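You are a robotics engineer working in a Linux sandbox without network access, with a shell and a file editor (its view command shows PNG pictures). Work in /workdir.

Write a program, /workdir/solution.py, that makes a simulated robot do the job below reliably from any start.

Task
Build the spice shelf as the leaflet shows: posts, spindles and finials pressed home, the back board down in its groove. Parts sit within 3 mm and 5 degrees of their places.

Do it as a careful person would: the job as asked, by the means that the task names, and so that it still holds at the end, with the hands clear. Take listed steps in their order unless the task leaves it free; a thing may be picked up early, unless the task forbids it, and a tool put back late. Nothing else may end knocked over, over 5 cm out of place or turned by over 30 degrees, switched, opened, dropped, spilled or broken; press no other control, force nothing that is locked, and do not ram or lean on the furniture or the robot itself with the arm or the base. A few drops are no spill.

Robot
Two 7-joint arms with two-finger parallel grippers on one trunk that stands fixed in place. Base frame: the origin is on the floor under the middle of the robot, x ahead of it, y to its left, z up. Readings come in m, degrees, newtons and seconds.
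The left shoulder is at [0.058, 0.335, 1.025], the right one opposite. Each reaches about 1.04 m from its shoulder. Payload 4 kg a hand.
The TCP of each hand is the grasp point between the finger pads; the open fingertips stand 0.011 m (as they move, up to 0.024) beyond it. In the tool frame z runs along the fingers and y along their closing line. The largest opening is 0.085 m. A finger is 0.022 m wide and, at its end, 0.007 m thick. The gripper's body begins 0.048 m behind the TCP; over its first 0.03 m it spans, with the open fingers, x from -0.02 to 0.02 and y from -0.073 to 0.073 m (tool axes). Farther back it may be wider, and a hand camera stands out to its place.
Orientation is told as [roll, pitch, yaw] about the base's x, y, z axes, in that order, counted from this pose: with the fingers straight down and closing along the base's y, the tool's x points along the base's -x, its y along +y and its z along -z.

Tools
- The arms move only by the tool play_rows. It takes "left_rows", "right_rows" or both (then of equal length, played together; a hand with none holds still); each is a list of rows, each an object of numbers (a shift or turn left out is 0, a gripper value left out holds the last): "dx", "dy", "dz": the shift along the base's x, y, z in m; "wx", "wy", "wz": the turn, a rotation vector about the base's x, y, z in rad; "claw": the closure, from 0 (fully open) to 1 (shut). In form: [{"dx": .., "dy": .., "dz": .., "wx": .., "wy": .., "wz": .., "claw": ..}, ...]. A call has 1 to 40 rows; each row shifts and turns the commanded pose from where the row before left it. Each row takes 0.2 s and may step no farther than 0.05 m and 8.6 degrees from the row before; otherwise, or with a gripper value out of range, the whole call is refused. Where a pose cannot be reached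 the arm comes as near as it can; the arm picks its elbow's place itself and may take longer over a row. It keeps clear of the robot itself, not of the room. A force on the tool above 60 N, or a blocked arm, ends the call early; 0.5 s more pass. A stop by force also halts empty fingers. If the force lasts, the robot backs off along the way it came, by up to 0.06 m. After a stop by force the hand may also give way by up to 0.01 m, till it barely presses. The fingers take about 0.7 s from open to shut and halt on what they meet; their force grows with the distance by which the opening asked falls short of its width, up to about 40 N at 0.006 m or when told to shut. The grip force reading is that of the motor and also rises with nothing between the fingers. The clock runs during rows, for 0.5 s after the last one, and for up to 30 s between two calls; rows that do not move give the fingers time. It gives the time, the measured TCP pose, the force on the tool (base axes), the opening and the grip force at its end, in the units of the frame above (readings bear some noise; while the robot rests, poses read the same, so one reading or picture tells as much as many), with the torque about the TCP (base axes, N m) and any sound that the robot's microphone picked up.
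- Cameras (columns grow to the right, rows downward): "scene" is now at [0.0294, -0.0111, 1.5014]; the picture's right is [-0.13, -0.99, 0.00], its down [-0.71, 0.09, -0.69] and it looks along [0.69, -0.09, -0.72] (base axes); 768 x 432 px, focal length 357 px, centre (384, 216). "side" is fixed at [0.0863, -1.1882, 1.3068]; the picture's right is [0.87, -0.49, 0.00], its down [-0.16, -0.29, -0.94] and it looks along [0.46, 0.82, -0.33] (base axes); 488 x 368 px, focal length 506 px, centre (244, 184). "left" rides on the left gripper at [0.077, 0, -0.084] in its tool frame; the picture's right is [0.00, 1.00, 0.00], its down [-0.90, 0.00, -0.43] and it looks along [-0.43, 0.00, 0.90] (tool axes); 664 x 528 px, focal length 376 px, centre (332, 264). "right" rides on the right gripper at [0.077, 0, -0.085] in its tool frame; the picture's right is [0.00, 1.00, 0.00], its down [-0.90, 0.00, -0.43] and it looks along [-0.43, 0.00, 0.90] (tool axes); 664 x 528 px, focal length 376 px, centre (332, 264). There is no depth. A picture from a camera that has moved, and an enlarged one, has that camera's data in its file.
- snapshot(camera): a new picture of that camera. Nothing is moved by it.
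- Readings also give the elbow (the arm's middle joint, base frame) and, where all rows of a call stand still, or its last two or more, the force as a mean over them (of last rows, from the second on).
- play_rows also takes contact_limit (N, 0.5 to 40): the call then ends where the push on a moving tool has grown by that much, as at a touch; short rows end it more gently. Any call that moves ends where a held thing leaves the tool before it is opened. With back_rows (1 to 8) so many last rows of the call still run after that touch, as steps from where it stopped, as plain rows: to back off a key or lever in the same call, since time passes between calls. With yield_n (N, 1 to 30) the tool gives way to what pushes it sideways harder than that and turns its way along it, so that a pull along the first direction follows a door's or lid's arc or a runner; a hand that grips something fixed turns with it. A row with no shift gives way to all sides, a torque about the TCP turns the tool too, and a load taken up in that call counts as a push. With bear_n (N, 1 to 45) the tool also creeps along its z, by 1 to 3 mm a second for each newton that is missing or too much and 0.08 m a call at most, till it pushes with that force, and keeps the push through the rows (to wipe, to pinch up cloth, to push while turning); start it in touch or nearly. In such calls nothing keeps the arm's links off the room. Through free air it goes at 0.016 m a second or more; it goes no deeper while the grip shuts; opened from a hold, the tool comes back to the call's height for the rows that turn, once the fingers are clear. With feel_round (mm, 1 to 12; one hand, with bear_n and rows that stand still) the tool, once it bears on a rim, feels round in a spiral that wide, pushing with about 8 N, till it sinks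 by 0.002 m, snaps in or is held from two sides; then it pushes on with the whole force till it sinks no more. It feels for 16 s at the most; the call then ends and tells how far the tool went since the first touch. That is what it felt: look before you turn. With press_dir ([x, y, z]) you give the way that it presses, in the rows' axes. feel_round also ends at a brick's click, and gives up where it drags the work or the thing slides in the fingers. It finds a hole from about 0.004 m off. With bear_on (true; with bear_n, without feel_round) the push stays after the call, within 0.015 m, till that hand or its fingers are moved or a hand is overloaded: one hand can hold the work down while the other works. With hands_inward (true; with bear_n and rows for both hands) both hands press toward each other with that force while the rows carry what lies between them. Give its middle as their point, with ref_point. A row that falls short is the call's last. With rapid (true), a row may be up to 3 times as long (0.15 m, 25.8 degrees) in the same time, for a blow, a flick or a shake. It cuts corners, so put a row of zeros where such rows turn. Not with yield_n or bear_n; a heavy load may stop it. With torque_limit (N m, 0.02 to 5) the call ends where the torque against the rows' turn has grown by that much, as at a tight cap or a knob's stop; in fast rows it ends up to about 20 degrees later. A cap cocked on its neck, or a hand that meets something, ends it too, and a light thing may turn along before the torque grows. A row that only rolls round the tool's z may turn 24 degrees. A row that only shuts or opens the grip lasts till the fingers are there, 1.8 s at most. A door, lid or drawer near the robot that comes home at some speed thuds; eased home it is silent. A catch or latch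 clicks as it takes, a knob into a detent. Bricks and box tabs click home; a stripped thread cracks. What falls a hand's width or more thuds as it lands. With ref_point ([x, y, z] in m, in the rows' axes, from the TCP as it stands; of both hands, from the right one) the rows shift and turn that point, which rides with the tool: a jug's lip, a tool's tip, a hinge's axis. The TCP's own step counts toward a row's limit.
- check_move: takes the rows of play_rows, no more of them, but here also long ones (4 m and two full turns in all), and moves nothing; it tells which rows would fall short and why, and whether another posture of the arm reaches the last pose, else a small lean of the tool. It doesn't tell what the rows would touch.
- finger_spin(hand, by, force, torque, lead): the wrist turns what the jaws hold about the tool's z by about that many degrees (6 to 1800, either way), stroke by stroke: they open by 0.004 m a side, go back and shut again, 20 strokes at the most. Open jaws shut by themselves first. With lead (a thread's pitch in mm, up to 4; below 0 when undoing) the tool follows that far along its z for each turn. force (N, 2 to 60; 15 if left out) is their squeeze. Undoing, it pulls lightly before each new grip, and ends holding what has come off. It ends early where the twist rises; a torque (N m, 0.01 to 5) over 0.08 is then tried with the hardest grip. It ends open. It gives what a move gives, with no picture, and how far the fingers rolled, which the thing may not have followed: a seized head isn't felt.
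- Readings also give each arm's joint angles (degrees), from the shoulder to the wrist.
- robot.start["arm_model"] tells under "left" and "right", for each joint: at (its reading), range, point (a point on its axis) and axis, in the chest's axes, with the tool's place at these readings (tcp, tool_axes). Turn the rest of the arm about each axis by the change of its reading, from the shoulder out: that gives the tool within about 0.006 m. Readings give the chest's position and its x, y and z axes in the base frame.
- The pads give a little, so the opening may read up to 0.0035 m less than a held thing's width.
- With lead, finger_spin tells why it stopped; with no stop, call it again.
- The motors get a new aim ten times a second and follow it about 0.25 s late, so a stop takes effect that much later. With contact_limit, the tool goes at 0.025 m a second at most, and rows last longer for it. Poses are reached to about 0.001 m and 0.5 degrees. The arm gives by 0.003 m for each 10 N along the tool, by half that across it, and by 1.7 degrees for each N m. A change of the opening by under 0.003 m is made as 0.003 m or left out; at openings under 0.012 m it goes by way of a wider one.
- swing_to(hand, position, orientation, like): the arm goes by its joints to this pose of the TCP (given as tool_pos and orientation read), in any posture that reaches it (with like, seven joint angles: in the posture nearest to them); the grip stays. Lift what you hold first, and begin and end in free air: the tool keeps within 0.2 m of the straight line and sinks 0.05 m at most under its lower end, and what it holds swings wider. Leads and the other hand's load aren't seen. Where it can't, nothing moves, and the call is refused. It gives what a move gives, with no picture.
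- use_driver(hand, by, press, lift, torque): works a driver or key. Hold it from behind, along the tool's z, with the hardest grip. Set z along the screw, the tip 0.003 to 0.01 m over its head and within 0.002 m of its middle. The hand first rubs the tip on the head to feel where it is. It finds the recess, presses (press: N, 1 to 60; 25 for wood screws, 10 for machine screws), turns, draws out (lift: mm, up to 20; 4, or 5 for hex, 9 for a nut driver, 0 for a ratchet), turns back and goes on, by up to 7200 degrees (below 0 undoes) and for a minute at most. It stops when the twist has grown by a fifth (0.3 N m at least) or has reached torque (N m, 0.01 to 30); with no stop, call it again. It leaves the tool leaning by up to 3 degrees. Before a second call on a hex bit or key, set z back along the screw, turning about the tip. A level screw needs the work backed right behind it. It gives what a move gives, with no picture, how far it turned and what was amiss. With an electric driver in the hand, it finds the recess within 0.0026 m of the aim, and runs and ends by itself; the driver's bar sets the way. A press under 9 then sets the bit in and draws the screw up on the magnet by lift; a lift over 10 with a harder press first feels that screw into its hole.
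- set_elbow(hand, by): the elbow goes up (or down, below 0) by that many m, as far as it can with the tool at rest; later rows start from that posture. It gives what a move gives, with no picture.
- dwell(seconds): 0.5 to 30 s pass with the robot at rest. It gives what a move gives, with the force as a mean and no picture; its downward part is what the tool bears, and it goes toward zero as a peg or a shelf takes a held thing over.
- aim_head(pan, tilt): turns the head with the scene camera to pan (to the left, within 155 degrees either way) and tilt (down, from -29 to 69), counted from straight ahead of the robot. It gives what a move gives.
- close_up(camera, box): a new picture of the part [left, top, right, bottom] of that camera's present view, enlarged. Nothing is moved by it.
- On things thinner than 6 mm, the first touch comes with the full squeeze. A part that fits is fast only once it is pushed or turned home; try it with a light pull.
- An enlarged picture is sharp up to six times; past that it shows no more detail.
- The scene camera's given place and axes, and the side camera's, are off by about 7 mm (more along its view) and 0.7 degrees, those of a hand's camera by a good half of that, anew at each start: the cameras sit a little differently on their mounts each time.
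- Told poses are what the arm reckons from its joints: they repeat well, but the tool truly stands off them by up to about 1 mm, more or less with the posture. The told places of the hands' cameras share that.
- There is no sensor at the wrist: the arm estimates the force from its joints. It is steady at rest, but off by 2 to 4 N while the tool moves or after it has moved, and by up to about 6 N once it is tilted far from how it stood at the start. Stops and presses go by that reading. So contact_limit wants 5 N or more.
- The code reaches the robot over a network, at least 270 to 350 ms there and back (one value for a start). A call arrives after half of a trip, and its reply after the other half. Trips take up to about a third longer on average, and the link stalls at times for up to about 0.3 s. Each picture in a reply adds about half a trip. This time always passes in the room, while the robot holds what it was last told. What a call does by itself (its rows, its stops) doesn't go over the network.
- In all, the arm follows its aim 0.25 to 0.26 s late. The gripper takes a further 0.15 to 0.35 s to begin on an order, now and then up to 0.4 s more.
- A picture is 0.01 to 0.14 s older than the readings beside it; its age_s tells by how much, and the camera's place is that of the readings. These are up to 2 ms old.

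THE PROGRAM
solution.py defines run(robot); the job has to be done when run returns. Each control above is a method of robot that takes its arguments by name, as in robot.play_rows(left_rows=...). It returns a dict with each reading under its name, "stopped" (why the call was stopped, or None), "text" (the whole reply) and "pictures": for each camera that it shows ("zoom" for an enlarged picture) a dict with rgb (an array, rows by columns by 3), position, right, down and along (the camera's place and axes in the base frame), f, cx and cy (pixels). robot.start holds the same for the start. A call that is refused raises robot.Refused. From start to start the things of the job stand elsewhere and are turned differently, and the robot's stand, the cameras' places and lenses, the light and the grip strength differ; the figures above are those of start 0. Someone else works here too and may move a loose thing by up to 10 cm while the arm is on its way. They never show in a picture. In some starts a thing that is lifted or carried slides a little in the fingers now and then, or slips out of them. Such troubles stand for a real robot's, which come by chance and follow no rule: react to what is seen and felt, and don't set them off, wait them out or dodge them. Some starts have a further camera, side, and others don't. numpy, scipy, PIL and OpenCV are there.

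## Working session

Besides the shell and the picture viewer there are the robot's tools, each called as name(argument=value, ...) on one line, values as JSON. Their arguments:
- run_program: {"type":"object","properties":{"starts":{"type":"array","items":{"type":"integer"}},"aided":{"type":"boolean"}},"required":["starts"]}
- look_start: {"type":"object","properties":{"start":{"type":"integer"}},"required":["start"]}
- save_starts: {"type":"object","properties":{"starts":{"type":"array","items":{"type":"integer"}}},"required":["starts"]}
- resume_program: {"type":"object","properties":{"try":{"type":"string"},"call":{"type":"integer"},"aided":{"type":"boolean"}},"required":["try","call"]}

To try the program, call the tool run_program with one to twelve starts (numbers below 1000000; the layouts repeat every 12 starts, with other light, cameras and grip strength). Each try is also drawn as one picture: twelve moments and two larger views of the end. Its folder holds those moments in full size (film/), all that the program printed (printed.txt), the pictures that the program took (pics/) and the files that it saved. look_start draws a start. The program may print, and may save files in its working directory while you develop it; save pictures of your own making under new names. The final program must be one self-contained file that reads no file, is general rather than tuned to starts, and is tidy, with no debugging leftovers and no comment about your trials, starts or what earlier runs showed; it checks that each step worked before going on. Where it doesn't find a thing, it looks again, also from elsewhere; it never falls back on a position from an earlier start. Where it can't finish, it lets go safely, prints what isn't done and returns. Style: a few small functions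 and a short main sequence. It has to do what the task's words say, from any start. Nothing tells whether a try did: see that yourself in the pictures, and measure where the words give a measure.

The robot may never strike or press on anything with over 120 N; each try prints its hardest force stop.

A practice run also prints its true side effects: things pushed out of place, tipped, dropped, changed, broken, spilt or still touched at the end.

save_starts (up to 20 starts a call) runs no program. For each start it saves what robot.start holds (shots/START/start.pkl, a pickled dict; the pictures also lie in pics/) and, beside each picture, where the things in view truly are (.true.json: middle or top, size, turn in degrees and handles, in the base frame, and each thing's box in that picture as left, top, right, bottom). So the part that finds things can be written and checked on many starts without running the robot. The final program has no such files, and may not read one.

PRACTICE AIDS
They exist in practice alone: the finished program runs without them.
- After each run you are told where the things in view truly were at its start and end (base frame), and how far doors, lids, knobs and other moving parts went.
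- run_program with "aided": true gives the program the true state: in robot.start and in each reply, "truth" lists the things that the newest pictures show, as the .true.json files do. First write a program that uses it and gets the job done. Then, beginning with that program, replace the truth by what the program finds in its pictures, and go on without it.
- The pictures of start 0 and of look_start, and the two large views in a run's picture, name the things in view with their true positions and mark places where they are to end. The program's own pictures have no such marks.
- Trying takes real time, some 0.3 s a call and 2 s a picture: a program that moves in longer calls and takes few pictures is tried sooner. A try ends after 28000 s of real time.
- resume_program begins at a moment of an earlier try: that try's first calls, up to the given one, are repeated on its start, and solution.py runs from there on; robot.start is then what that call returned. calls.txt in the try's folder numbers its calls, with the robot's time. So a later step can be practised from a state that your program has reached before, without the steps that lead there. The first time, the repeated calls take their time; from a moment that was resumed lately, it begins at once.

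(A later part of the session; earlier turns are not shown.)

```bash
    steps=[(POST,POST.standing(HOLES[k])) for k in (8,0)]+[(SPINDLE,SPINDLE.standing(h)) for h in HOLES[1:8]]+[(None,None)]+[(FINIAL,FINIAL.standing(HOLES[k]+.057*Z)) for k in (8,0)]
    for k,seat in steps:
        if k is None: b.rail.pose=frame(p=RAIL_HOME);continue
        if k.name[0] not in sys.argv[1]:
            p=b.loose(k)[0];p.built=True;p.pose=seat;continue
        for _ in range(3):
            t0=time.time();p=b.plan(k,seat)
            if p is None: print('NO PLAN',k.name);p=b.loose(k)[0];p.built=True;p.pose=seat;break
            print('%.0fs'%(time.time()-t0),k.name[0],p.arm.side[0],'direct' if p.goal is seat else 'relay','w%.0f'%(p.holds.width*1e3),'c%.1f'%p.cost,desc(p.pick),'|',desc(p.place));p.part.pose=p.goal;b.busy=p.arm
            if p.goal is seat: p.part.built=True;break
E
python3 tplan.py pf 0 1 2 3 4 5 > /tmp/a.txt & python3 tplan.py pf 6 7 8 9 10 11 >/tmp/b.txt; wait; cat /tmp/a.txt /tmp/b.txt
```

```text
===== 0 2 2
===== 1 2 2
===== 2 2 2
===== 3 2 2
===== 4 2 2
===== 5 2 2
===== 6 2 2
===== 7 2 2
===== 8 2 2
===== 9 2 2
===== 10 2 2
===== 11 2 2
===== 0
0s p r direct w20 c5.0 p[  36 -211    7] tilt 50 az -42 cam az -42 z 0.8 | p[-35 147  54] tilt 40 az 100 cam az -80 z -0.6
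3s p r relay w20 c7.4 p[ 108 -350   10] tilt 30 az -60 cam az -60 z 0.5 | p[ -90 -318   10] tilt 30 az 78 cam az 78 z 0.5
0s p r direct w20 c3.2 p[ -88 -308   10] tilt 30 az -102 cam az 78 z -0.5 | p[ -54 -153   36] tilt 60 az -30 cam az -30 z 0.9
0s f r direct w20 c1.5 p[ -30 -240   10] tilt 10 az -1 cam az -1 z 0.2 | p[-38 162  85] tilt 10 az 30 cam az 30 z 0.2
0s f r direct w20 c7.3 p[-194 -115   -2] tilt 50 az 141 cam az 141 z 0.8 | p[ -50 -176   80] tilt 40 az 50 cam az -130 z -0.6
===== 1
0s p r direct w20 c6.7 p[ 112 -369   12] tilt 31 az -67 cam az 91 z -0.5 | p[-54 149  35] tilt 60 az 40 cam az 40 z 0.9
3s p r relay w20 c6.8 p[  76 -234   11] tilt 10 az -38 cam az -38 z 0.2 | p[ -71 -221   11] tilt 10 az 97 cam az 97 z 0.2
0s p r direct w20 c3.2 p[ -72 -218   10] tilt 30 az -83 cam az 97 z -0.5 | p[ -55 -156   36] tilt 60 az -20 cam az -20 z 0.9
0s f r direct w20 c2.0 p[-136 -266   13] tilt 20 az 14 cam az 14 z 0.3 | p[-39 161  88] tilt 20 az 40 cam az 40 z 0.3
0s f r direct w20 c1.3 p[  15 -222   10] tilt 0 az 0 cam az -46 z 0.0 | p[ -38 -162   85] tilt 0 az 0 cam az 10 z 0.0
===== 2
0s p r direct w20 c4.1 p[  45 -402    7] tilt 50 az -11 cam az -11 z 0.8 | p[-52 167  42] tilt 40 az -20 cam az 160 z -0.6
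2s p r relay w76 c8.2 p[  23 -224    0] tilt 0 az 0 cam az 96 z 0.0 | p[-107 -200    0] tilt 0 az 0 cam az -49 z 0.0
0s p r direct w20 c3.6 p[-111 -210    9] tilt 40 az 41 cam az 41 z 0.6 | p[ -35 -179   39] tilt 50 az 100 cam az -80 z -0.8
0s f r direct w20 c2.0 p[-104 -262   13] tilt 20 az 9 cam az 9 z 0.3 | p[-39 161  88] tilt 20 az 40 cam az 40 z 0.3
1s f r relay w20 c8.4 p[-193 -285   -2] tilt 0 az -111 cam az 5 z -0.0 | p[ -80 -307   10] tilt 0 az 154 cam az -90 z -0.0
0s f r direct w20 c5.3 p[ -80 -316    8] tilt 60 az 90 cam az 90 z 0.9 | p[ -32 -177   83] tilt 30 az 110 cam az -70 z -0.5
===== 3
5s p r relay w20 c6.7 p[  76 -357   11] tilt 10 az 38 cam az 38 z 0.2 | p[ -69 -361   11] tilt 10 az 84 cam az 84 z 0.2
0s p r direct w20 c3.2 p[ -69 -358   10] tilt 30 az -96 cam az 84 z -0.5 | p[-52 150  36] tilt 60 az 40 cam az 40 z 0.9
3s p r relay w20 c6.8 p[  62 -230   11] tilt 10 az -2 cam az -2 z 0.2 | p[ -80 -291   11] tilt 10 az 90 cam az 90 z 0.2
0s p r direct w20 c3.2 p[ -80 -288   10] tilt 30 az -90 cam az 90 z -0.5 | p[ -55 -156   36] tilt 60 az -20 cam az -20 z 0.9
0s f r direct w20 c2.0 p[ -14 -268   13] tilt 20 az 1 cam az 1 z 0.3 | p[-39 161  88] tilt 20 az 40 cam az 40 z 0.3
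0s f r direct w20 c1.2 p[-121 -236   10] tilt 0 az 0 cam az 11 z 0.0 | p[ -35 -162   85] tilt 0 az 0 cam az 10 z 0.0
===== 4
0s p r direct w20 c4.1 p[ 118 -219    7] tilt 50 az 48 cam az 48 z 0.8 | p[-52 167  42] tilt 40 az -20 cam az 160 z -0.6
3s p r relay w20 c7.0 p[  70 -400   11] tilt 20 az 57 cam az 57 z 0.3 | p[ -69 -364   11] tilt 20 az 84 cam az 84 z 0.3
0s p r direct w20 c3.2 p[ -69 -358   10] tilt 30 az -96 cam az 84 z -0.5 | p[ -55 -156   36] tilt 60 az -20 cam az -20 z 0.9
0s f r direct w20 c2.0 p[ -71 -228   13] tilt 20 az 4 cam az 4 z 0.3 | p[-39 161  88] tilt 20 az 40 cam az 40 z 0.3
1s f r relay w20 c8.4 p[-196 -191   -2] tilt 0 az -124 cam az -7 z -0.0 | p[ -79 -227   10] tilt 0 az 162 cam az -82 z -0.0
0s f r direct w20 c5.3 p[ -78 -235    8] tilt 60 az 98 cam az 98 z 0.9 | p[ -32 -177   83] tilt 30 az 110 cam az -70 z -0.5
===== 5
0s p l direct w20 c3.0 p[ 108 -312    7] tilt 50 az -17 cam az -17 z 0.8 | p[-28 150  42] tilt 40 az 130 cam az -50 z -0.6
2s p l relay w76 c10.0 p[ 103 -265    4] tilt 30 az -68 cam az -68 z 0.5 | p[ -93 -298    3] tilt 10 az -26 cam az -26 z 0.2
0s p l direct w20 c3.3 p[ -92 -284    7] tilt 50 az -116 cam az -116 z 0.8 | p[ -48 -174   42] tilt 40 az 50 cam az -130 z -0.6
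0s f l direct w20 c1.2 p[-107 -245   10] tilt 0 az 0 cam az -54 z 0.0 | p[-35 162  85] tilt 0 az 0 cam az -10 z 0.0
0s f l direct w20 c1.3 p[ -34 -207   10] tilt 0 az 0 cam az -105 z 0.0 | p[ -35 -163   85] tilt 0 az 0 cam az -20 z 0.0
===== 6
5s p r relay w76 c7.9 p[  47 -386    1] tilt 10 az -81 cam az -81 z 0.2 | p[ -65 -365    0] tilt 0 az 0 cam az -1 z 0.0
0s p r direct w20 c3.2 p[ -70 -358   10] tilt 30 az -91 cam az 89 z -0.5 | p[-52 150  36] tilt 60 az 40 cam az 40 z 0.9
3s p r relay w20 c11.0 p[ 137 -212   13] tilt 22 az -0 cam az -29 z 0.3 | p[ -82 -281   13] tilt 20 az 96 cam az 96 z 0.3
0s p r direct w20 c3.2 p[ -81 -288   10] tilt 30 az -84 cam az 96 z -0.5 | p[ -56 -159   36] tilt 60 az -10 cam az -10 z 0.9
0s f r direct w20 c2.2 p[ -97 -231   13] tilt 30 az 5 cam az 5 z 0.5 | p[-43 161  88] tilt 30 az 10 cam az 10 z 0.5
0s f r direct w20 c1.2 p[-128 -219   10] tilt 0 az 0 cam az 14 z 0.0 | p[ -35 -161   85] tilt 0 az 0 cam az 20 z 0.0
===== 7
0s p l direct w20 c3.0 p[  73 -377    7] tilt 50 az -73 cam az -73 z 0.8 | p[-28 150  42] tilt 40 az 130 cam az -50 z -0.6
2s p l relay w76 c10.6 p[ 104 -251    4] tilt 20 az -40 cam az -40 z 0.3 | p[ 94 204   2] tilt 0 az 0 cam az -96 z 0.0
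0s p l direct w20 c3.6 p[ 88 211  10] tilt 30 az -6 cam az -6 z 0.5 | p[ -55 -168   36] tilt 60 az 20 cam az -160 z -0.9
0s f l direct w20 c1.2 p[-126 -263   10] tilt 0 az 0 cam az -55 z 0.0 | p[-35 162  85] tilt 0 az 0 cam az -10 z 0.0
0s f l direct w20 c1.2 p[ -83 -221   10] tilt 0 az 0 cam az -63 z 0.0 | p[ -38 -162   85] tilt 0 az 0 cam az -40 z 0.0
===== 8
5s p r relay w76 c7.8 p[  93 -331    1] tilt 20 az 23 cam az 23 z 0.3 | p[ -75 -306    0] tilt 0 az 0 cam az -5 z 0.0
0s p r direct w20 c3.1 p[ -81 -312   10] tilt 30 az 85 cam az -95 z -0.5 | p[-54 153  36] tilt 60 az 30 cam az 30 z 0.9
0s p r direct w20 c7.9 p[ 120 -290   12] tilt 31 az -66 cam az -89 z 0.5 | p[ -38 -183   41] tilt 60 az 90 cam az -90 z -0.9
0s f r direct w20 c1.9 p[-120 -202   13] tilt 20 az 3 cam az 3 z 0.3 | p[-40 162  88] tilt 20 az -0 cam az -0 z 0.3
0s f r direct w20 c1.2 p[  -8 -236   10] tilt 0 az 0 cam az 4 z 0.0 | p[ -35 -162   85] tilt 0 az 0 cam az 10 z 0.0
===== 9
5s p r relay w76 c7.7 p[  68 -320    1] tilt 10 az 5 cam az 5 z 0.2 | p[ -64 -234    0] tilt 0 az 0 cam az 7 z 0.0
0s p r direct w20 c3.2 p[ -69 -242   10] tilt 30 az 97 cam az -83 z -0.5 | p[-52 150  36] tilt 60 az 40 cam az 40 z 0.9
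2s p r relay w76 c7.9 p[ 100 -195    1] tilt 20 az 21 cam az 21 z 0.3 | p[ -66 -224    0] tilt 0 az 0 cam az 7 z 0.0
0s p r direct w20 c3.2 p[ -71 -218   10] tilt 30 az -83 cam az 97 z -0.5 | p[ -55 -156   36] tilt 60 az -20 cam az -20 z 0.9
0s f r direct w20 c2.0 p[ -48 -330   13] tilt 20 az -2 cam az -2 z 0.3 | p[-39 161  88] tilt 20 az 40 cam az 40 z 0.3
1s f r relay w20 c8.4 p[-190    7   -2] tilt 0 az -155 cam az -38 z -0.0 | p[ -69 -237   10] tilt 0 az 160 cam az -83 z -0.0
0s f r direct w20 c5.3 p[ -68 -245    8] tilt 60 az 97 cam az 97 z 0.9 | p[ -32 -177   83] tilt 30 az 110 cam az -70 z -0.5
===== 10
0s p r direct w20 c4.1 p[  88 -309    7] tilt 50 az -29 cam az -29 z 0.8 | p[-52 167  42] tilt 40 az -20 cam az 160 z -0.6
3s p r relay w20 c7.2 p[   5 -228   10] tilt 0 az -119 cam az -3 z -0.0 | p[ -88 -224   10] tilt 0 az -17 cam az 100 z -0.0
0s p r direct w20 c3.2 p[ -92 -198   10] tilt 30 az -80 cam az 100 z -0.5 | p[ -55 -156   36] tilt 60 az -20 cam az -20 z 0.9
0s f r direct w20 c2.0 p[ -83 -269   13] tilt 20 az 6 cam az 6 z 0.3 | p[-39 161  88] tilt 20 az 40 cam az 40 z 0.3
0s f r direct w20 c1.2 p[-135 -251   10] tilt 0 az 0 cam az 3 z 0.0 | p[ -35 -162   85] tilt 0 az 0 cam az 10 z 0.0
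===== 11
5s p r relay w20 c6.5 p[  57 -388   11] tilt 10 az -13 cam az -13 z 0.2 | p[ -69 -361   11] tilt 10 az 84 cam az 84 z 0.2
0s p r direct w20 c3.2 p[ -69 -358   10] tilt 30 az -96 cam az 84 z -0.5 | p[-52 150  36] tilt 60 az 40 cam az 40 z 0.9
3s p r relay w20 c7.9 p[  82 -200   10] tilt 10 az 22 cam az -68 z -0.0 | p[ -69 -358   10] tilt 0 az -33 cam az 84 z -0.0
0s p r direct w20 c3.2 p[ -69 -358   10] tilt 30 az -96 cam az 84 z -0.5 | p[ -55 -156   36] tilt 60 az -20 cam az -20 z 0.9
0s f r direct w20 c2.0 p[ -97 -213   13] tilt 20 az 11 cam az 11 z 0.3 | p[-39 161  88] tilt 20 az 40 cam az 40 z 0.3
0s f r direct w20 c1.2 p[-115 -259   10] tilt 0 az 0 cam az 1 z 0.0 | p[ -35 -162   85] tilt 0 az 0 cam az 10 z 0.0
```

```bash
cd /workdir && cat build.sh && wc -l src/*.py && cat src/a_base.py src/b_kit.py
```

```text
#!/bin/bash
cd /workdir; cat src/[a-z]_*.py src/dev.py "$@" > solution.py; python3 -m py_compile solution.py
  134 src/a_base.py
   87 src/b_kit.py
  163 src/c_parts.py
  209 src/d_arm.py
   26 src/dev.py
  113 src/e_plan.py
  232 src/f_steps.py
  964 total
"""Builds the spice shelf of the leaflet: posts, spindles, rail, finials and back board.

Everything is reckoned in the kit's frame: the origin is the middle of the shelf board's top,
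x points from the rail toward the back board, y along the shelf to the left and z up (metres).
"""
import itertools

import cv2
import numpy as np
from scipy.ndimage import gaussian_filter1d
from scipy.optimize import least_squares, minimize
from scipy.spatial.transform import Rotation

X, Y, Z = np.eye(3)

# ---------------------------------------------------------------- the kit's dimensions

TRAY, TABLE = -0.018, -0.030
HOLE_Y = np.array([-0.162, -0.12, -0.08, -0.04, 0.0, 0.04, 0.08, 0.12, 0.162])
HOLES = np.array([[-0.038, y, 0.0] for y in HOLE_Y])
HOLE_RADII = np.where(abs(HOLE_Y) > 0.15, 0.005, 0.0032)
SHOULDER, RAIL_THICKNESS, GROOVE_DEPTH = 0.045, 0.012, 0.008
RAIL_HOLES = HOLES * Y + RAIL_THICKNESS * Z
RAIL_RADII = np.where(abs(HOLE_Y) > 0.15, 0.0045, 0.0036)
RAIL_REST, RAIL_HOME = np.array([-0.11, 0, -0.006]), np.array([-0.038, 0, SHOULDER])
BOARD_REST, BOARD_HOME = np.array([0.11, 0, TRAY]), np.array([0.0375, 0, -GROOVE_DEPTH])
SPINDLE_RESTS = np.array([(-0.04, y, -0.006) for y in (0.232, 0.278, 0.324, 0.37)]
                         + [(0.035, y, -0.006) for y in (0.255, 0.301, 0.347)])
# Boxes as x from, x to, y from, y to, top. First those that a part can lie on: the shelf, the tray,
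# the table and the holders. Then the pegs, the cleats and blocks, and the room for the leaflet.
FLOORS = np.array(
    [(-0.055, 0.055, -0.18, 0.18, 0), (-0.145, 0.145, -0.42, 0.42, TRAY), (-1, 1, -1, 1, TABLE),
     (0.02, 0.05, -0.36, -0.24, -0.006), (-0.055, -0.025, 0.21, 0.392, -0.006), (0.02, 0.05, 0.233, 0.369, -0.006)])
FIXTURES = np.r_[FLOORS, [(-0.045, -0.039, y - 0.003, y + 0.003, -0.009) for y in (-0.27, -0.33)],
                 [(-0.068, 0.068, y - 0.023, y + 0.023, -0.006) for y in (-0.127, 0.127)],
                 [(-0.131, -0.089, y - 0.008, y + 0.008, 0.002) for y in (-0.06, 0.06)],
                 [(0.088, 0.132, y - 0.012, y + 0.012, 0.002) for y in (-0.12, 0.12)],
                 [(-0.02, 0.02, -0.194, 0.194, -0.006)],
                 [(x, 0.5, -0.33, 0.33, top) for x, top in ((0.165, 0.03), (0.185, 0.09), (0.21, 0.25))]]


# ---------------------------------------------------------------- geometry

def unit(v):
    return v / np.linalg.norm(v, axis=-1, keepdims=True)


def turn(rotvec):
    return Rotation.from_rotvec(rotvec).as_matrix()


def rotvec(R):
    return Rotation.from_matrix(R).as_rotvec()


def frame(R=np.eye(3), p=(0, 0, 0)):
    T = np.eye(4)
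    T[:3, :3], T[:3, 3] = R, p
    return T


def inverse(T):
    return frame(T[:3, :3].T, -T[:3, :3].T @ T[:3, 3])


def apply(T, points):
    return np.asarray(points) @ T[:3, :3].T + T[:3, 3]


def shifted(T, by):
    return frame(T[:3, :3], T[:3, 3] + by)


def heading(degrees):
    return np.array([np.cos(np.radians(degrees)), np.sin(np.radians(degrees)), 0.0])


def leaning(azimuth, tilt, roll=0.0):
    """Tool axes with the fingers leaning toward azimuth; at roll 0 the camera is on top."""
    a, t, r = np.radians([azimuth, tilt, roll])
    return turn(a * Z) @ turn(-t * Y) @ np.diag([1.0, -1, -1]) @ turn(r * Z)


def corners(x0, x1, y0, y1, z0, z1):
    return np.array(list(itertools.product((x0, x1), (y0, y1), (z0, z1))))


def floor_under(point):
    x0, x1, y0, y1, top = FLOORS.T
    return top[(x0 < point[0]) & (point[0] < x1) & (y0 < point[1]) & (point[1] < y1)].max(initial=TABLE)


OAK = np.array([corners(-0.057, 0.057, -0.182, 0.182, TRAY, 0), corners(-0.122, -0.098, -0.178, 0.178, -0.008, 0.006)])


class View:
    """A picture with its camera's pose (right, down, along, position)."""

    def __init__(self, picture, correct=lambda T: T):
        axes = np.stack([picture["right"], picture["down"], picture["along"]], 1)
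        self.told = frame(Rotation.from_matrix(axes).as_matrix(), picture["position"])
        self.pose = correct(self.told)
        self.f, self.centre = picture["f"], np.array([picture["cx"], picture["cy"]])
        self.rgb = np.asarray(picture["rgb"], np.float32)
        self.size = np.array(self.rgb.shape[1::-1])

    @property
    def eye(self):
        return self.pose[:3, 3]

    def project(self, points, pose=None):
        q = apply(inverse(self.pose if pose is None else pose), points)
        return self.centre + self.f * q[..., :2] / np.maximum(q[..., 2:], 1e-3)

    def shows(self, points, border=3):
        uv = self.project(points)
        return ((uv > border) & (uv < self.size - border)).all(-1)

    def sample(self, uv, image=None):
        uv = np.asarray(uv, np.float32) - 0.5
        return cv2.remap(self.rgb if image is None else image, uv[..., 0], uv[..., 1],
                         cv2.INTER_LINEAR, borderMode=cv2.BORDER_REPLICATE)


def grid(low, high, z, step):
    xs, ys = (np.arange(a, b, step) for a, b in zip(low, high))
    return np.stack(np.broadcast_arrays(xs[:, None], ys[None], z), -1)


def tints(rgb):
    """Brightness, redness and yellowness on a log scale: light and colour cast only shift them."""
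    r, g, b = np.moveaxis(np.log(rgb + 6.0), -1, 0)
    return np.stack([(r + g) / 2, r - g, g - b], -1).astype(np.float32)


# ---------------------------------------------------------------- finding the kit

def kit_template(points):
    """Redness and yellowness of the kit at points of its plane, seen from the robot's side."""
    x, y = points[..., 0], abs(points[..., 1])
    tint = np.zeros(x.shape + (2,), np.float32)
    tint[(abs(x + 0.015) < 0.143) & (y < 0.412)] = 0.21, 0.29
    tint[(abs(x + 0.007) < 0.062) & (y < 0.18)] = 0.31, 0.23
    tint[(abs(x + 0.11) < 0.014) & (y < 0.176)] = 0.31, 0.23
    tint[(x > 0.095) & (x < 0.19 - 1.2 * y ** 2) & (y < 0.17)] = -0.05, 0.33
    return tint


def match_kit(view, height):
    """The kit's pose that fits a head picture (base frame) best, and how well it fits."""
    step, best = 0.005, (-1.0, None)
    floor = grid((-0.4, -1.4), (1.5, 1.4), height, step)
    seen = view.sample(view.project(floor), tints(view.rgb))[..., 1:].copy()
    seen[~view.shows(floor)] = 0
    around = grid((-0.52, -0.52), (0.52, 0.52), 0, step)
    for yaw in np.radians(np.arange(-90, 91, 3)):
        points = around @ turn(yaw * Z)
        mask = ((abs(points[..., 0]) < 0.2) & (abs(points[..., 1]) < 0.47)).astype(np.float32)
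        model = kit_template(points)
        model = (model - model[mask > 0].mean(0)) * mask[..., None]
        sums = [cv2.matchTemplate(c, mask, cv2.TM_CCORR)
                for c in (seen[..., 0], seen[..., 1], (seen ** 2).sum(-1))]
        spread = sums[2] - (sums[0] ** 2 + sums[1] ** 2) / mask.sum()
        score = cv2.matchTemplate(seen, model, cv2.TM_CCORR) / np.sqrt(
            (model ** 2).sum() * np.maximum(spread, 0.005 * mask.sum()))
        i, j = np.unravel_index(score.argmax(), score.shape)
        if score[i, j] > best[0]:
            best = score[i, j], frame(turn(yaw * Z), floor[i, j] + (0.52, 0.52, 0))
    return best


def find_rim(view, centre, radius, search):
    """The middle of the dark round hole nearest to centre, in its plane; None if it is hidden."""
    step = radius / 12
    points = centre + grid(*np.outer([-1, 1], [search + 1.6 * radius] * 2), 0, step)
    if not view.shows(centre, border=12):
        return None
    red = np.ascontiguousarray(view.rgb[..., 0])
    apart = np.hypot(*np.mgrid[-18:19, -18:19]) / 12
    inner, outer = (apart < 1) & (apart > 0.4), (apart > 1) & (apart < 1.5)
    kernel = (outer / outer.sum() - inner / inner.sum()).astype(np.float32)
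    contrast = cv2.matchTemplate(np.log(view.sample(view.project(points), red) + 8), kernel, cv2.TM_CCORR)
    i, j = np.unravel_index(contrast.argmax(), contrast.shape)
    if contrast[i, j] < 0.2:
        return None
    centre = points[i + 18, j + 18]
    rays = np.array([heading(a) for a in range(0, 360, 8)])
    basis = np.c_[rays[:, :2], np.ones(len(rays))]
    radii = radius + np.linspace(-0.0013, 0.0013, 53)
    for _ in range(2):
        lines = view.sample(view.project(centre + rays[:, None] * radii[:, None]), red)
        rise = np.maximum(gaussian_filter1d(lines, 2, order=1), 0) ** 4 + 1e-9
        edge = rise @ radii / rise.sum(1)
        fit = least_squares(lambda c: basis @ c - edge * 1e3, [0, 0, radius * 1e3], loss="cauchy", f_scale=0.1)
        centre = centre + np.r_[fit.x[:2], 0] / 1e3
    round_enough = np.percentile(abs(fit.fun), 80) < 0.2 and abs(fit.x[2] / 1e3 - radius) < 0.0007
    return centre if round_enough else None


def find_holes(view, holes=HOLES, radii=HOLE_RADII, search=0.004):
    """Pairs of (where a hole is in the model, where the picture shows it)."""
    found = [(hole, find_rim(view, hole, radius, search)) for hole, radius in zip(holes, radii)]
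    return [pair for pair in found if pair[1] is not None]


def match_holes(view):
    """The shift and turn that lay the model's two rows of holes onto those in a hand picture."""
    red = np.log(view.rgb[..., 0] + 8)
    radius = view.f * 0.003 / view.eye[2]
    spots = cv2.GaussianBlur(red, (0, 0), 1.6 * radius) - cv2.GaussianBlur(red, (0, 0), 0.7 * radius)
    spots = cv2.dilate(np.clip(spots, 0, 0.25), np.ones((5, 5), np.uint8))
    holes = np.r_[HOLES, HOLES + (-0.072, 0, 0.006)]
    best = -1.0, None
    for yaw, height in itertools.product(np.radians(np.arange(-4, 4.1, 0.5)), np.arange(-0.03, 0.031, 0.005)):
        shifts = grid((-0.06, -0.036), (0.06, 0.036), height, 0.002).reshape(-1, 1, 3)
        points = holes @ turn(yaw * Z).T + shifts
        score = (view.sample(view.project(points), spots) * view.shows(points)).sum(1)
        if score.max() > best[0]:
            best = score.max(), frame(turn(yaw * Z), shifts[score.argmax(), 0])
    return best[1]
```

```bash
cd /workdir && cat src/c_parts.py src/d_arm.py
```

```text
# ---------------------------------------------------------------- the turned parts

class Kind:
    """A turned part. profile: (height, radius) in mm from its lower end; pin: how far that end
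    goes into its hole; grips: heights at which it may be held; tint: its redness and
    yellowness (least, most) over those of the tray."""

    def __init__(self, name, profile, pin, grips, tint):
        self.name, self.pin, self.grips, self.tint = name, pin, grips, np.array(tint)
        height, radius = np.array(profile).T / 1e3
        self.length, self.radius = height[-1], radius.max()
        along = np.linspace(0, self.length, 200)
        self.centre = np.average(along, weights=np.interp(along, height, radius) ** 2)
        circle = np.array([heading(a) for a in range(0, 360, 15)])
        self.rings = radius[:, None, None] * circle + height[:, None, None] * Z

    def standing(self, point):
        return frame(p=point - self.pin * Z)

    def lying(self, point, azimuth):
        axis = heading(azimuth)
        return frame(np.stack([-Z, np.cross(Z, axis), axis], 1), point + self.radius * Z - axis * self.centre)

    def boxes(self):
        """Boxes in the part's frame that take it in: x from, x to, y from, y to, z from, z to."""
        r, pin = self.radius, 0.0045
        return [(-r, r, -r, r, self.pin, min(self.pin + SHOULDER, self.length)), (-pin, pin, -pin, pin, 0, self.length)]

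    def middle(self, pose):
        return apply(pose, Z * self.centre)


POST = Kind("post", [(0, 3.3), (1.8, 4.75), (9, 4.75), (9, 10), (17, 10), (20, 8), (31.5, 9.8), (43, 8), (46, 10),
                     (54, 10), (54, 4), (73, 4), (76, 2.3)], 0.009, (0.04, 0.046, 0.032, 0.024, 0.052),
            [(0.08, 0.6), (-0.25, 0.3)])
SPINDLE = Kind("spindle", [(0, 1.7), (2, 3), (9, 3), (9, 6.5), (13, 6.5), (15, 4.6), (19, 6), (25, 6.8), (34, 5.9),
                           (45.5, 4.4), (49.5, 6.5), (54, 6.5), (54, 3), (60.5, 3), (63, 1.6)], 0.009, (0.03, 0.025),
               [(-0.17, -0.01), (-0.24, -0.06)])
FINIAL = Kind("finial", [(0, 8), (3, 8), (4, 7.2), (8.5, 9.3), (12.5, 10), (17.5, 8.7), (22, 5)], 0.0, (0.0125,),
              [(-0.2, 0.4), (0.3, 3.0)])


def covered(view, solids):
    """The pixels that some convex solids cover: the window round them, and a mask of it."""
    uv = view.project(solids)
    low = np.clip(uv.min((0, 1)) - 12, 0, view.size - 2).astype(int)
    high = np.clip(uv.max((0, 1)) + 12, low + 2, view.size).astype(int)
    fine = np.zeros(4 * (high - low)[::-1], np.uint8)
    for points in np.clip(4 * (uv - low), -3e4, 3e4).astype(np.int32):
        cv2.fillConvexPoly(fine, cv2.convexHull(points), 255)
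    mask = cv2.resize(fine, tuple((high - low).tolist()), interpolation=cv2.INTER_AREA)
    return np.s_[low[1]:high[1], low[0]:high[0]], mask / np.float32(255)


def slopes(image, blur):
    """Each pixel's squared slope, and the cosine and sine of twice its direction times that."""
    image = cv2.GaussianBlur(image.astype(np.float32), (0, 0), blur)
    gx, gy = (np.atleast_3d(cv2.Sobel(image, -1, *order, scale=1 / 8)) for order in ((1, 0), (0, 1)))
    xx, yy, xy = ((a * b).sum(-1) for a, b in ((gx, gx), (gy, gy), (gx, gy)))
    return xx + yy, np.stack([xx - yy, 2 * xy], -1)


class Evidence:
    """What a picture says for and against a part at a pose: by its colour and by its outline."""

    def __init__(self, view, kind):
        self.view, self.kind = view, kind
        tint = tints(cv2.GaussianBlur(view.rgb, (0, 0), 1.0))[..., 1:] - view.tray_tint
        inside = np.minimum(tint - kind.tint[:, 0], kind.tint[:, 1] - tint).min(-1)
        self.votes = np.clip(inside / 0.04, -1, 1).astype(np.float32)
        if kind is FINIAL:
            self.votes = cv2.morphologyEx(self.votes, cv2.MORPH_CLOSE, np.ones((int(view.f / 75) | 1,) * 2))
        if kind is POST:
            window, mask = covered(view, OAK)
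            self.votes[window][mask > 0] = 0
        self.votes[view.hidden & ((self.votes < 0) | (kind is SPINDLE))] = 0
        power, directions = slopes(tints(view.rgb) * (1, 2, 1), 1.2)
        self.edges = directions / (cv2.dilate(power, np.ones((5, 5))) + 0.015 ** 2)[..., None]

    def outline(self, pose):
        rings = apply(pose, self.kind.rings)
        return covered(self.view, np.concatenate([rings[:-1], rings[1:]], 1))

    def terms(self, pose):
        """The sum of the colour votes and the length of outline that lies on edges; the most of both."""
        window, mask = self.outline(pose)
        power, directions = slopes(mask, 1.2)
        length = np.sqrt(power)
        along = (directions * self.edges[window]).sum(-1) / (length + 1e-3)
        return np.array([[(self.votes[window] * mask).sum(), along.sum()], [mask.sum(), length.sum()]])

    def score(self, pose):
        middle = self.kind.middle(pose)
        weight = 0.012 * self.view.f / np.linalg.norm(middle - self.view.eye)
        return self.terms(pose)[0] @ (1, weight)

    def quality(self, pose):
        found, most = self.terms(pose)
        return found / (most + 1)

    def accepts(self, pose):
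        colour, edge = self.quality(pose)
        print('      q', self.kind.name, mm(self.kind.middle(pose)), pose[:3, 2].round(2), round(colour, 2), round(edge, 2)) #dev
        return colour > 0.4 and edge > 0.33 and self.view.shows(self.kind.middle(pose), border=15)

    def blank(self, pose):
        """Takes a part that is accounted for out of the picture."""
        window, mask = self.outline(pose)
        self.votes[window][cv2.dilate(mask, np.ones((5, 5))) > 0] = 0

    def refine(self, pose):
        """Slides and turns a part on its floor till it fits best."""
        steps = np.r_[np.zeros((1, 3)), np.diag([0.002, 0.002, 0.003 / self.kind.length])]
        for size in (1, 0.3):
            fit = minimize(lambda v: -self.score(nudged(self.kind, pose, *v)), np.zeros(3), method="Nelder-Mead",
                           options={"initial_simplex": steps * size, "maxfev": 45})
            pose = nudged(self.kind, pose, *fit.x)
        return pose


def nudged(kind, pose, dx, dy, spin=0.0):
    middle = kind.middle(pose)
    return frame(turn(spin * Z), middle + (dx, dy, 0)) @ shifted(pose, -middle)


def resting(view, pixel, kind):
    """How a part stands, and how it can lie, if a pixel shows its middle."""
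    ray = view.pose[:3, :3] @ np.r_[(pixel - view.centre) / view.f, 1]

    def foot(rise):
        for level in sorted(set(FLOORS[:, 4]), reverse=True):
            point = view.eye + ray * (level + rise - view.eye[2]) / ray[2] - rise * Z
            if floor_under(point) >= level:
                break
        return point

    return (kind.standing(foot(kind.centre - kind.pin)),
            [kind.lying(foot(kind.radius), azimuth) for azimuth in range(0, 360, 15)])


def detect(evidence):
    """The poses of all the parts of a kind that a picture shows."""
    view, kind, found = evidence.view, evidence.kind, []
    radius = view.f * kind.radius / (view.eye[2] - TRAY)
    tried = np.zeros(evidence.votes.shape, np.uint8)
    for _ in range(10):
        blobs = cv2.GaussianBlur(np.maximum(evidence.votes, 0), (0, 0), radius) * (tried == 0)
        row, column = np.unravel_index(blobs.argmax(), blobs.shape)
        if blobs[row, column] < 0.25:
            break
        cv2.circle(tried, (int(column), int(row)), int(3 * radius), 1, -1)
        standing, lying = resting(view, np.array([column, row]) + 0.5, kind)
        lying = max(lying, key=evidence.score)
        if lying[0, 3] > 0.2 or max(evidence.quality(standing)[0], evidence.quality(lying)[0]) < 0.2:
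            continue
        spins = np.radians([0, 180] if kind.pin else [0, 90, 180, 270])
        seeds = [standing] + [nudged(kind, lying, 0, 0, spin) for spin in spins]
        pose = max(map(evidence.refine, seeds), key=evidence.score)
        if evidence.accepts(pose):
            found.append(pose)
            evidence.blank(pose)
    return found

# ---------------------------------------------------------------- one arm

UPPER_ARM, FOREARM, WRIST_TO_TCP = 0.4208, 0.3143, 0.3095
REACH, OPEN = 0.727, 0.085
CAMERA = frame(np.array([[0, -0.9029, -0.43], [1, 0, 0], [0, -0.43, 0.9029]]), (0.077, 0, -0.0845))
TOOL_DOWN = np.diag([-1.0, 1, -1])


def wrapped(angle):
    return (angle + np.pi) % (2 * np.pi) - np.pi


def fingertip(width):
    return np.interp(width, [0, 0.02, 0.04, 0.06, OPEN], [0.024, 0.0235, 0.0218, 0.0182, 0.011])


def hand_balls(width):
    """Balls (x, y, z, radius) in the tool's frame that take in the hand; the larger ones with room to spare."""
    h, tip = width / 2, fingertip(width)
    half = [(x, y, tip, 0) for x in np.linspace(-0.011, 0.011, 4) for y in (h, h + 0.007)]
    half += [(x, h + 0.0065, tip - z, 0.0065) for x in (-0.0055, 0.0055) for z in (0.011, 0.019, 0.027, 0.035)]
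    half += [(0, h + 0.014, tip - 0.05, 0.017), (0, max(0.035, h + 0.012), tip - 0.072, 0.024), (0, 0.035, -0.08, 0.024),
             (0, 0.013, -0.07, 0.022), (0.055, 0.027, -0.152, 0.028)]
    middle = [(0, 0, -0.105, 0.044), (-0.04, 0, -0.097, 0.03), (0.08, 0, -0.092, 0.03)]
    middle += [(0, 0, -z, 0.055) for z in np.arange(0.15, 0.34, 0.045)]
    return np.r_[half, np.multiply(half, (1, -1, 1, 1)), middle]


def hand_mask(view, tool, width):
    """The pixels of a hand's own picture that its fingers may cover."""
    mask, balls = np.zeros(view.rgb.shape[:2], np.uint8), hand_balls(width)
    balls = balls[(balls[:, 2] > -0.075)]
    points = apply(tool, balls[:, :3])
    for point, uv, radius in zip(points, view.project(points), balls[:, 3]):
        size = view.f * max(radius, 0.002) / np.linalg.norm(point - view.eye)
        cv2.circle(mask, (int(uv[0]), int(uv[1])), int(1.2 * size), 1, -1)
    return mask > 0


def sighting(point, R, distance):
    """The tool's pose, with axes R, in which the hand camera looks at a point from that far."""
    camera = frame(R) @ CAMERA
    return frame(R, point - camera[:3, 3] - camera[:3, 2] * distance)


class Arm:
    """Moves one arm and takes its pictures, all in the kit's frame."""

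    def __init__(self, robot, side, kit):
        self.robot, self.side, self.kit = robot, side, kit
        self.sign = 1 if side == "left" else -1
        self.reading = robot.start
        self.mount = np.eye(4)
        self.tray_tint = None
        self.heard = ""
        self.base_shoulder = np.add(robot.start["chest position"], robot.start["arm_model"][side]["point"][1])
        self.base_aim = self.base_pose

    def read(self, name):
        return np.array(self.reading[f"{self.side}_{name}"])

    @property
    def base_pose(self):
        R = Rotation.from_euler("xyz", self.read("orientation"), degrees=True).as_matrix()
        return frame(R @ TOOL_DOWN, self.read("tool_pos"))

    @property
    def pose(self):
        return inverse(self.kit) @ self.base_pose

    @property
    def aim(self):
        """Where the tool would be with no load on it."""
        return inverse(self.kit) @ self.base_aim

    @property
    def shoulder(self):
        return apply(inverse(self.kit), self.base_shoulder)

    @property
    def force(self):
        return self.read("ft_force") @ self.kit[:3, :3]

    @property
    def width(self):
        return float(self.read("grip_width"))

    @property
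    def rest(self):
        """A pose beside the kit, out of the other arm's way."""
        azimuth = self.bearing(np.zeros(3)) + 25 * self.sign
        return frame(leaning(azimuth, 0), (self.shoulder + 0.38 * heading(azimuth)) * (1, 1, 0) + 0.28 * Z)

    def bearing(self, point):
        out = point - self.shoulder
        return np.degrees(np.arctan2(out[1], out[0]))

    def strain(self, poses):
        """How awkward each pose is for the arm; infinite where it is out of reach."""
        x, z = poses[..., :3, 0], poses[..., :3, 2]
        reach = poses[..., :3, 3] - WRIST_TO_TCP * z - self.shoulder
        far = np.linalg.norm(reach, axis=-1)
        ahead = reach / far[..., None]
        across = unit(np.cross(Z, ahead))
        bend = np.clip((far ** 2 + FOREARM ** 2 - UPPER_ARM ** 2) / (2 * far * FOREARM), -1, 1)[..., None]
        forearm = ahead * bend - np.cross(ahead, across) * np.sqrt(1 - bend ** 2)
        pitch = (forearm * z).sum(-1)
        neutral = -across + ((across * z).sum(-1) / (1.001 + pitch))[..., None] * (forearm + z)
        roll = abs(np.degrees(np.arctan2((x * neutral).sum(-1), (poses[..., :3, 1] * neutral).sum(-1))))
        cost = (np.maximum(far - 0.69, 0) / 0.03) ** 2 + (np.maximum(0.42 - far, 0) / 0.1) ** 2 + (roll / 130) ** 4
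        return np.where((far < REACH) & (far > 0.3) & (pitch > -0.25) & (roll < 150), cost, np.inf)

    def within_reach(self, T):
        """The pose, drawn level toward the shoulder as far as the arm's length calls for."""
        reach = T[:3, 3] - WRIST_TO_TCP * T[:3, 2] - self.shoulder
        most = np.sqrt(max(REACH ** 2 - reach[2] ** 2, 0.01))
        return shifted(T, reach * (1, 1, 0) * min(most / np.hypot(*reach[:2]) - 1, 0))

    def roll_of(self, T):
        """The tool's lean, and its turn from the camera pointing away from the shoulder."""
        axis = np.cross(-Z, T[:3, 2])
        lean = axis * np.arccos(np.clip(-T[2, 2], -1, 1)) / max(np.linalg.norm(axis), 1e-9)
        camera, out = turn(-lean) @ T[:3, 0], T[:3, 3] - WRIST_TO_TCP * T[:3, 2] - self.shoulder
        bearing = np.arctan2(out[1], out[0])
        return lean, bearing + wrapped(np.arctan2(camera[1], camera[0]) - bearing)

    def line(self, start, end, speed):
        """Poses 0.2 s apart from start to end; the wrist never rolls past its stop."""
        (lean0, yaw0), (lean1, yaw1) = self.roll_of(start), self.roll_of(end)
        if np.linalg.norm(rotvec(start[:3, :3].T @ end[:3, :3])) < 0.6:
            yaw1 = yaw0 + wrapped(yaw1 - yaw0)
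        shift = end[:3, 3] - start[:3, 3]
        angle = np.linalg.norm(lean1 - lean0) + abs(yaw1 - yaw0)
        steps = int(np.ceil(max(np.linalg.norm(shift) / (0.2 * speed), angle / 0.14, 1e-6)))
        return [frame(turn(lean0 + s * (lean1 - lean0)) @ leaning(np.degrees(yaw0 + s * (yaw1 - yaw0)), 0),
                      start[:3, 3] + s * shift) for s in np.arange(1, steps + 1) / steps]

    def call(self, rows, **options):
        self.reading = self.robot.play_rows(**{f"{self.side}_rows": rows}, **options)
        self.heard += self.reading["text"]

    def play(self, poses, loaded=False, **options):
        """Follows the poses; False if the robot stopped on the way. Unless the tool ends loaded,
        the next move is reckoned from where it came to rest."""
        for first in range(0, len(poses), 40):
            path = [self.base_aim] + [self.kit @ T for T in poses[first:first + 40]]
            steps = (np.r_[b[:3, 3] - a[:3, 3], rotvec(b[:3, :3] @ a[:3, :3].T)] for a, b in zip(path, path[1:]))
            self.call([dict(zip(("dx", "dy", "dz", "wx", "wy", "wz"), step.tolist())) for step in steps], **options)
            self.base_aim = path[-1]
            if self.reading["stopped"]:
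                break
        show(self, '    play') #dev
        if self.reading["stopped"] or not loaded:
            self.base_aim = self.base_pose
        return not self.reading["stopped"]

    def move(self, *targets, speed=0.15, **options):
        poses = [self.aim]
        for target in targets:
            poses += self.line(poses[-1], target, speed)
        return self.play(poses[1:] + poses[-1:] * 2, **options)

    def grip(self, width):
        self.call([{"claw": float(np.clip(1 - width / OPEN, 0, 1))}])
        show(self, '    grip') #dev

    def swing(self, target):
        """Goes to a pose in free air by the joints, and ends with the elbow up."""
        T = self.kit @ target
        out = T[:3, 3] - self.base_shoulder
        like = [-self.sign * float(np.degrees(np.arctan2(out[1], out[0]))), 20, 0, 85, 0, 75, 0]
        angles = Rotation.from_matrix(T[:3, :3] @ TOOL_DOWN).as_euler("xyz", degrees=True)
        self.reading = self.robot.swing_to(hand=self.side, position=T[:3, 3].tolist(),
                                           orientation=angles.tolist(), like=like)
        self.base_aim = self.base_pose
        show(self, '    swing') #dev

    def look(self, at=None, zoom=2.0):
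        """A picture of the hand camera, enlarged round a point if one is given."""
        if at is None:
            reply = self.robot.snapshot(camera=self.side)
            view = View(reply["pictures"][self.side])
        else:
            lens = self.robot.start["pictures"][self.side]
            q = apply(inverse(self.pose @ CAMERA @ self.mount), at)
            size = np.array(lens["rgb"].shape[1::-1])
            half = size / (2 * zoom)
            middle = np.clip((lens["cx"], lens["cy"]) + lens["f"] * q[:2] / q[2], half, size - half)
            reply = self.robot.close_up(camera=self.side, box=np.r_[middle - half, middle + half].tolist())
            view = View(reply["pictures"]["zoom"])
        view.told[:3, 3] = self.read("tool_pos") + view.told[:3, :3] @ CAMERA[:3, :3].T @ CAMERA[:3, 3]
        view.pose = inverse(self.kit) @ view.told @ self.mount
        view.hidden, view.tray_tint = hand_mask(view, self.pose, self.width), self.tray_tint
        record(self, view, reply) #dev
        return view

    def adjust(self, sightings):
        """Fits the kit's pose and the camera's mount to the holes that some pictures show."""
        def poses(v):
            return self.kit @ frame(turn(v[3] * Z), v[:3]), frame(turn(v[7:]), v[4:7])

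        def misses(v):
            kit, mount = poses(v)
            pixels = [view.project(holes, inverse(kit) @ view.told @ mount) - uv for view, holes, uv in sightings]
            return np.r_[np.concatenate(pixels).ravel() / 0.4, v[4:7] / 0.004, v[7:] / 0.005]

        self.kit, self.mount = poses(least_squares(misses, np.zeros(10), x_scale=1e-3, loss="soft_l1").x)
        print('  adjust', [len(s[1]) for s in sightings], self.kit[:3, 3], np.degrees(rotvec(self.kit[:3, :3]))[2].round(2), mm(self.mount[:3, 3])) #dev
```

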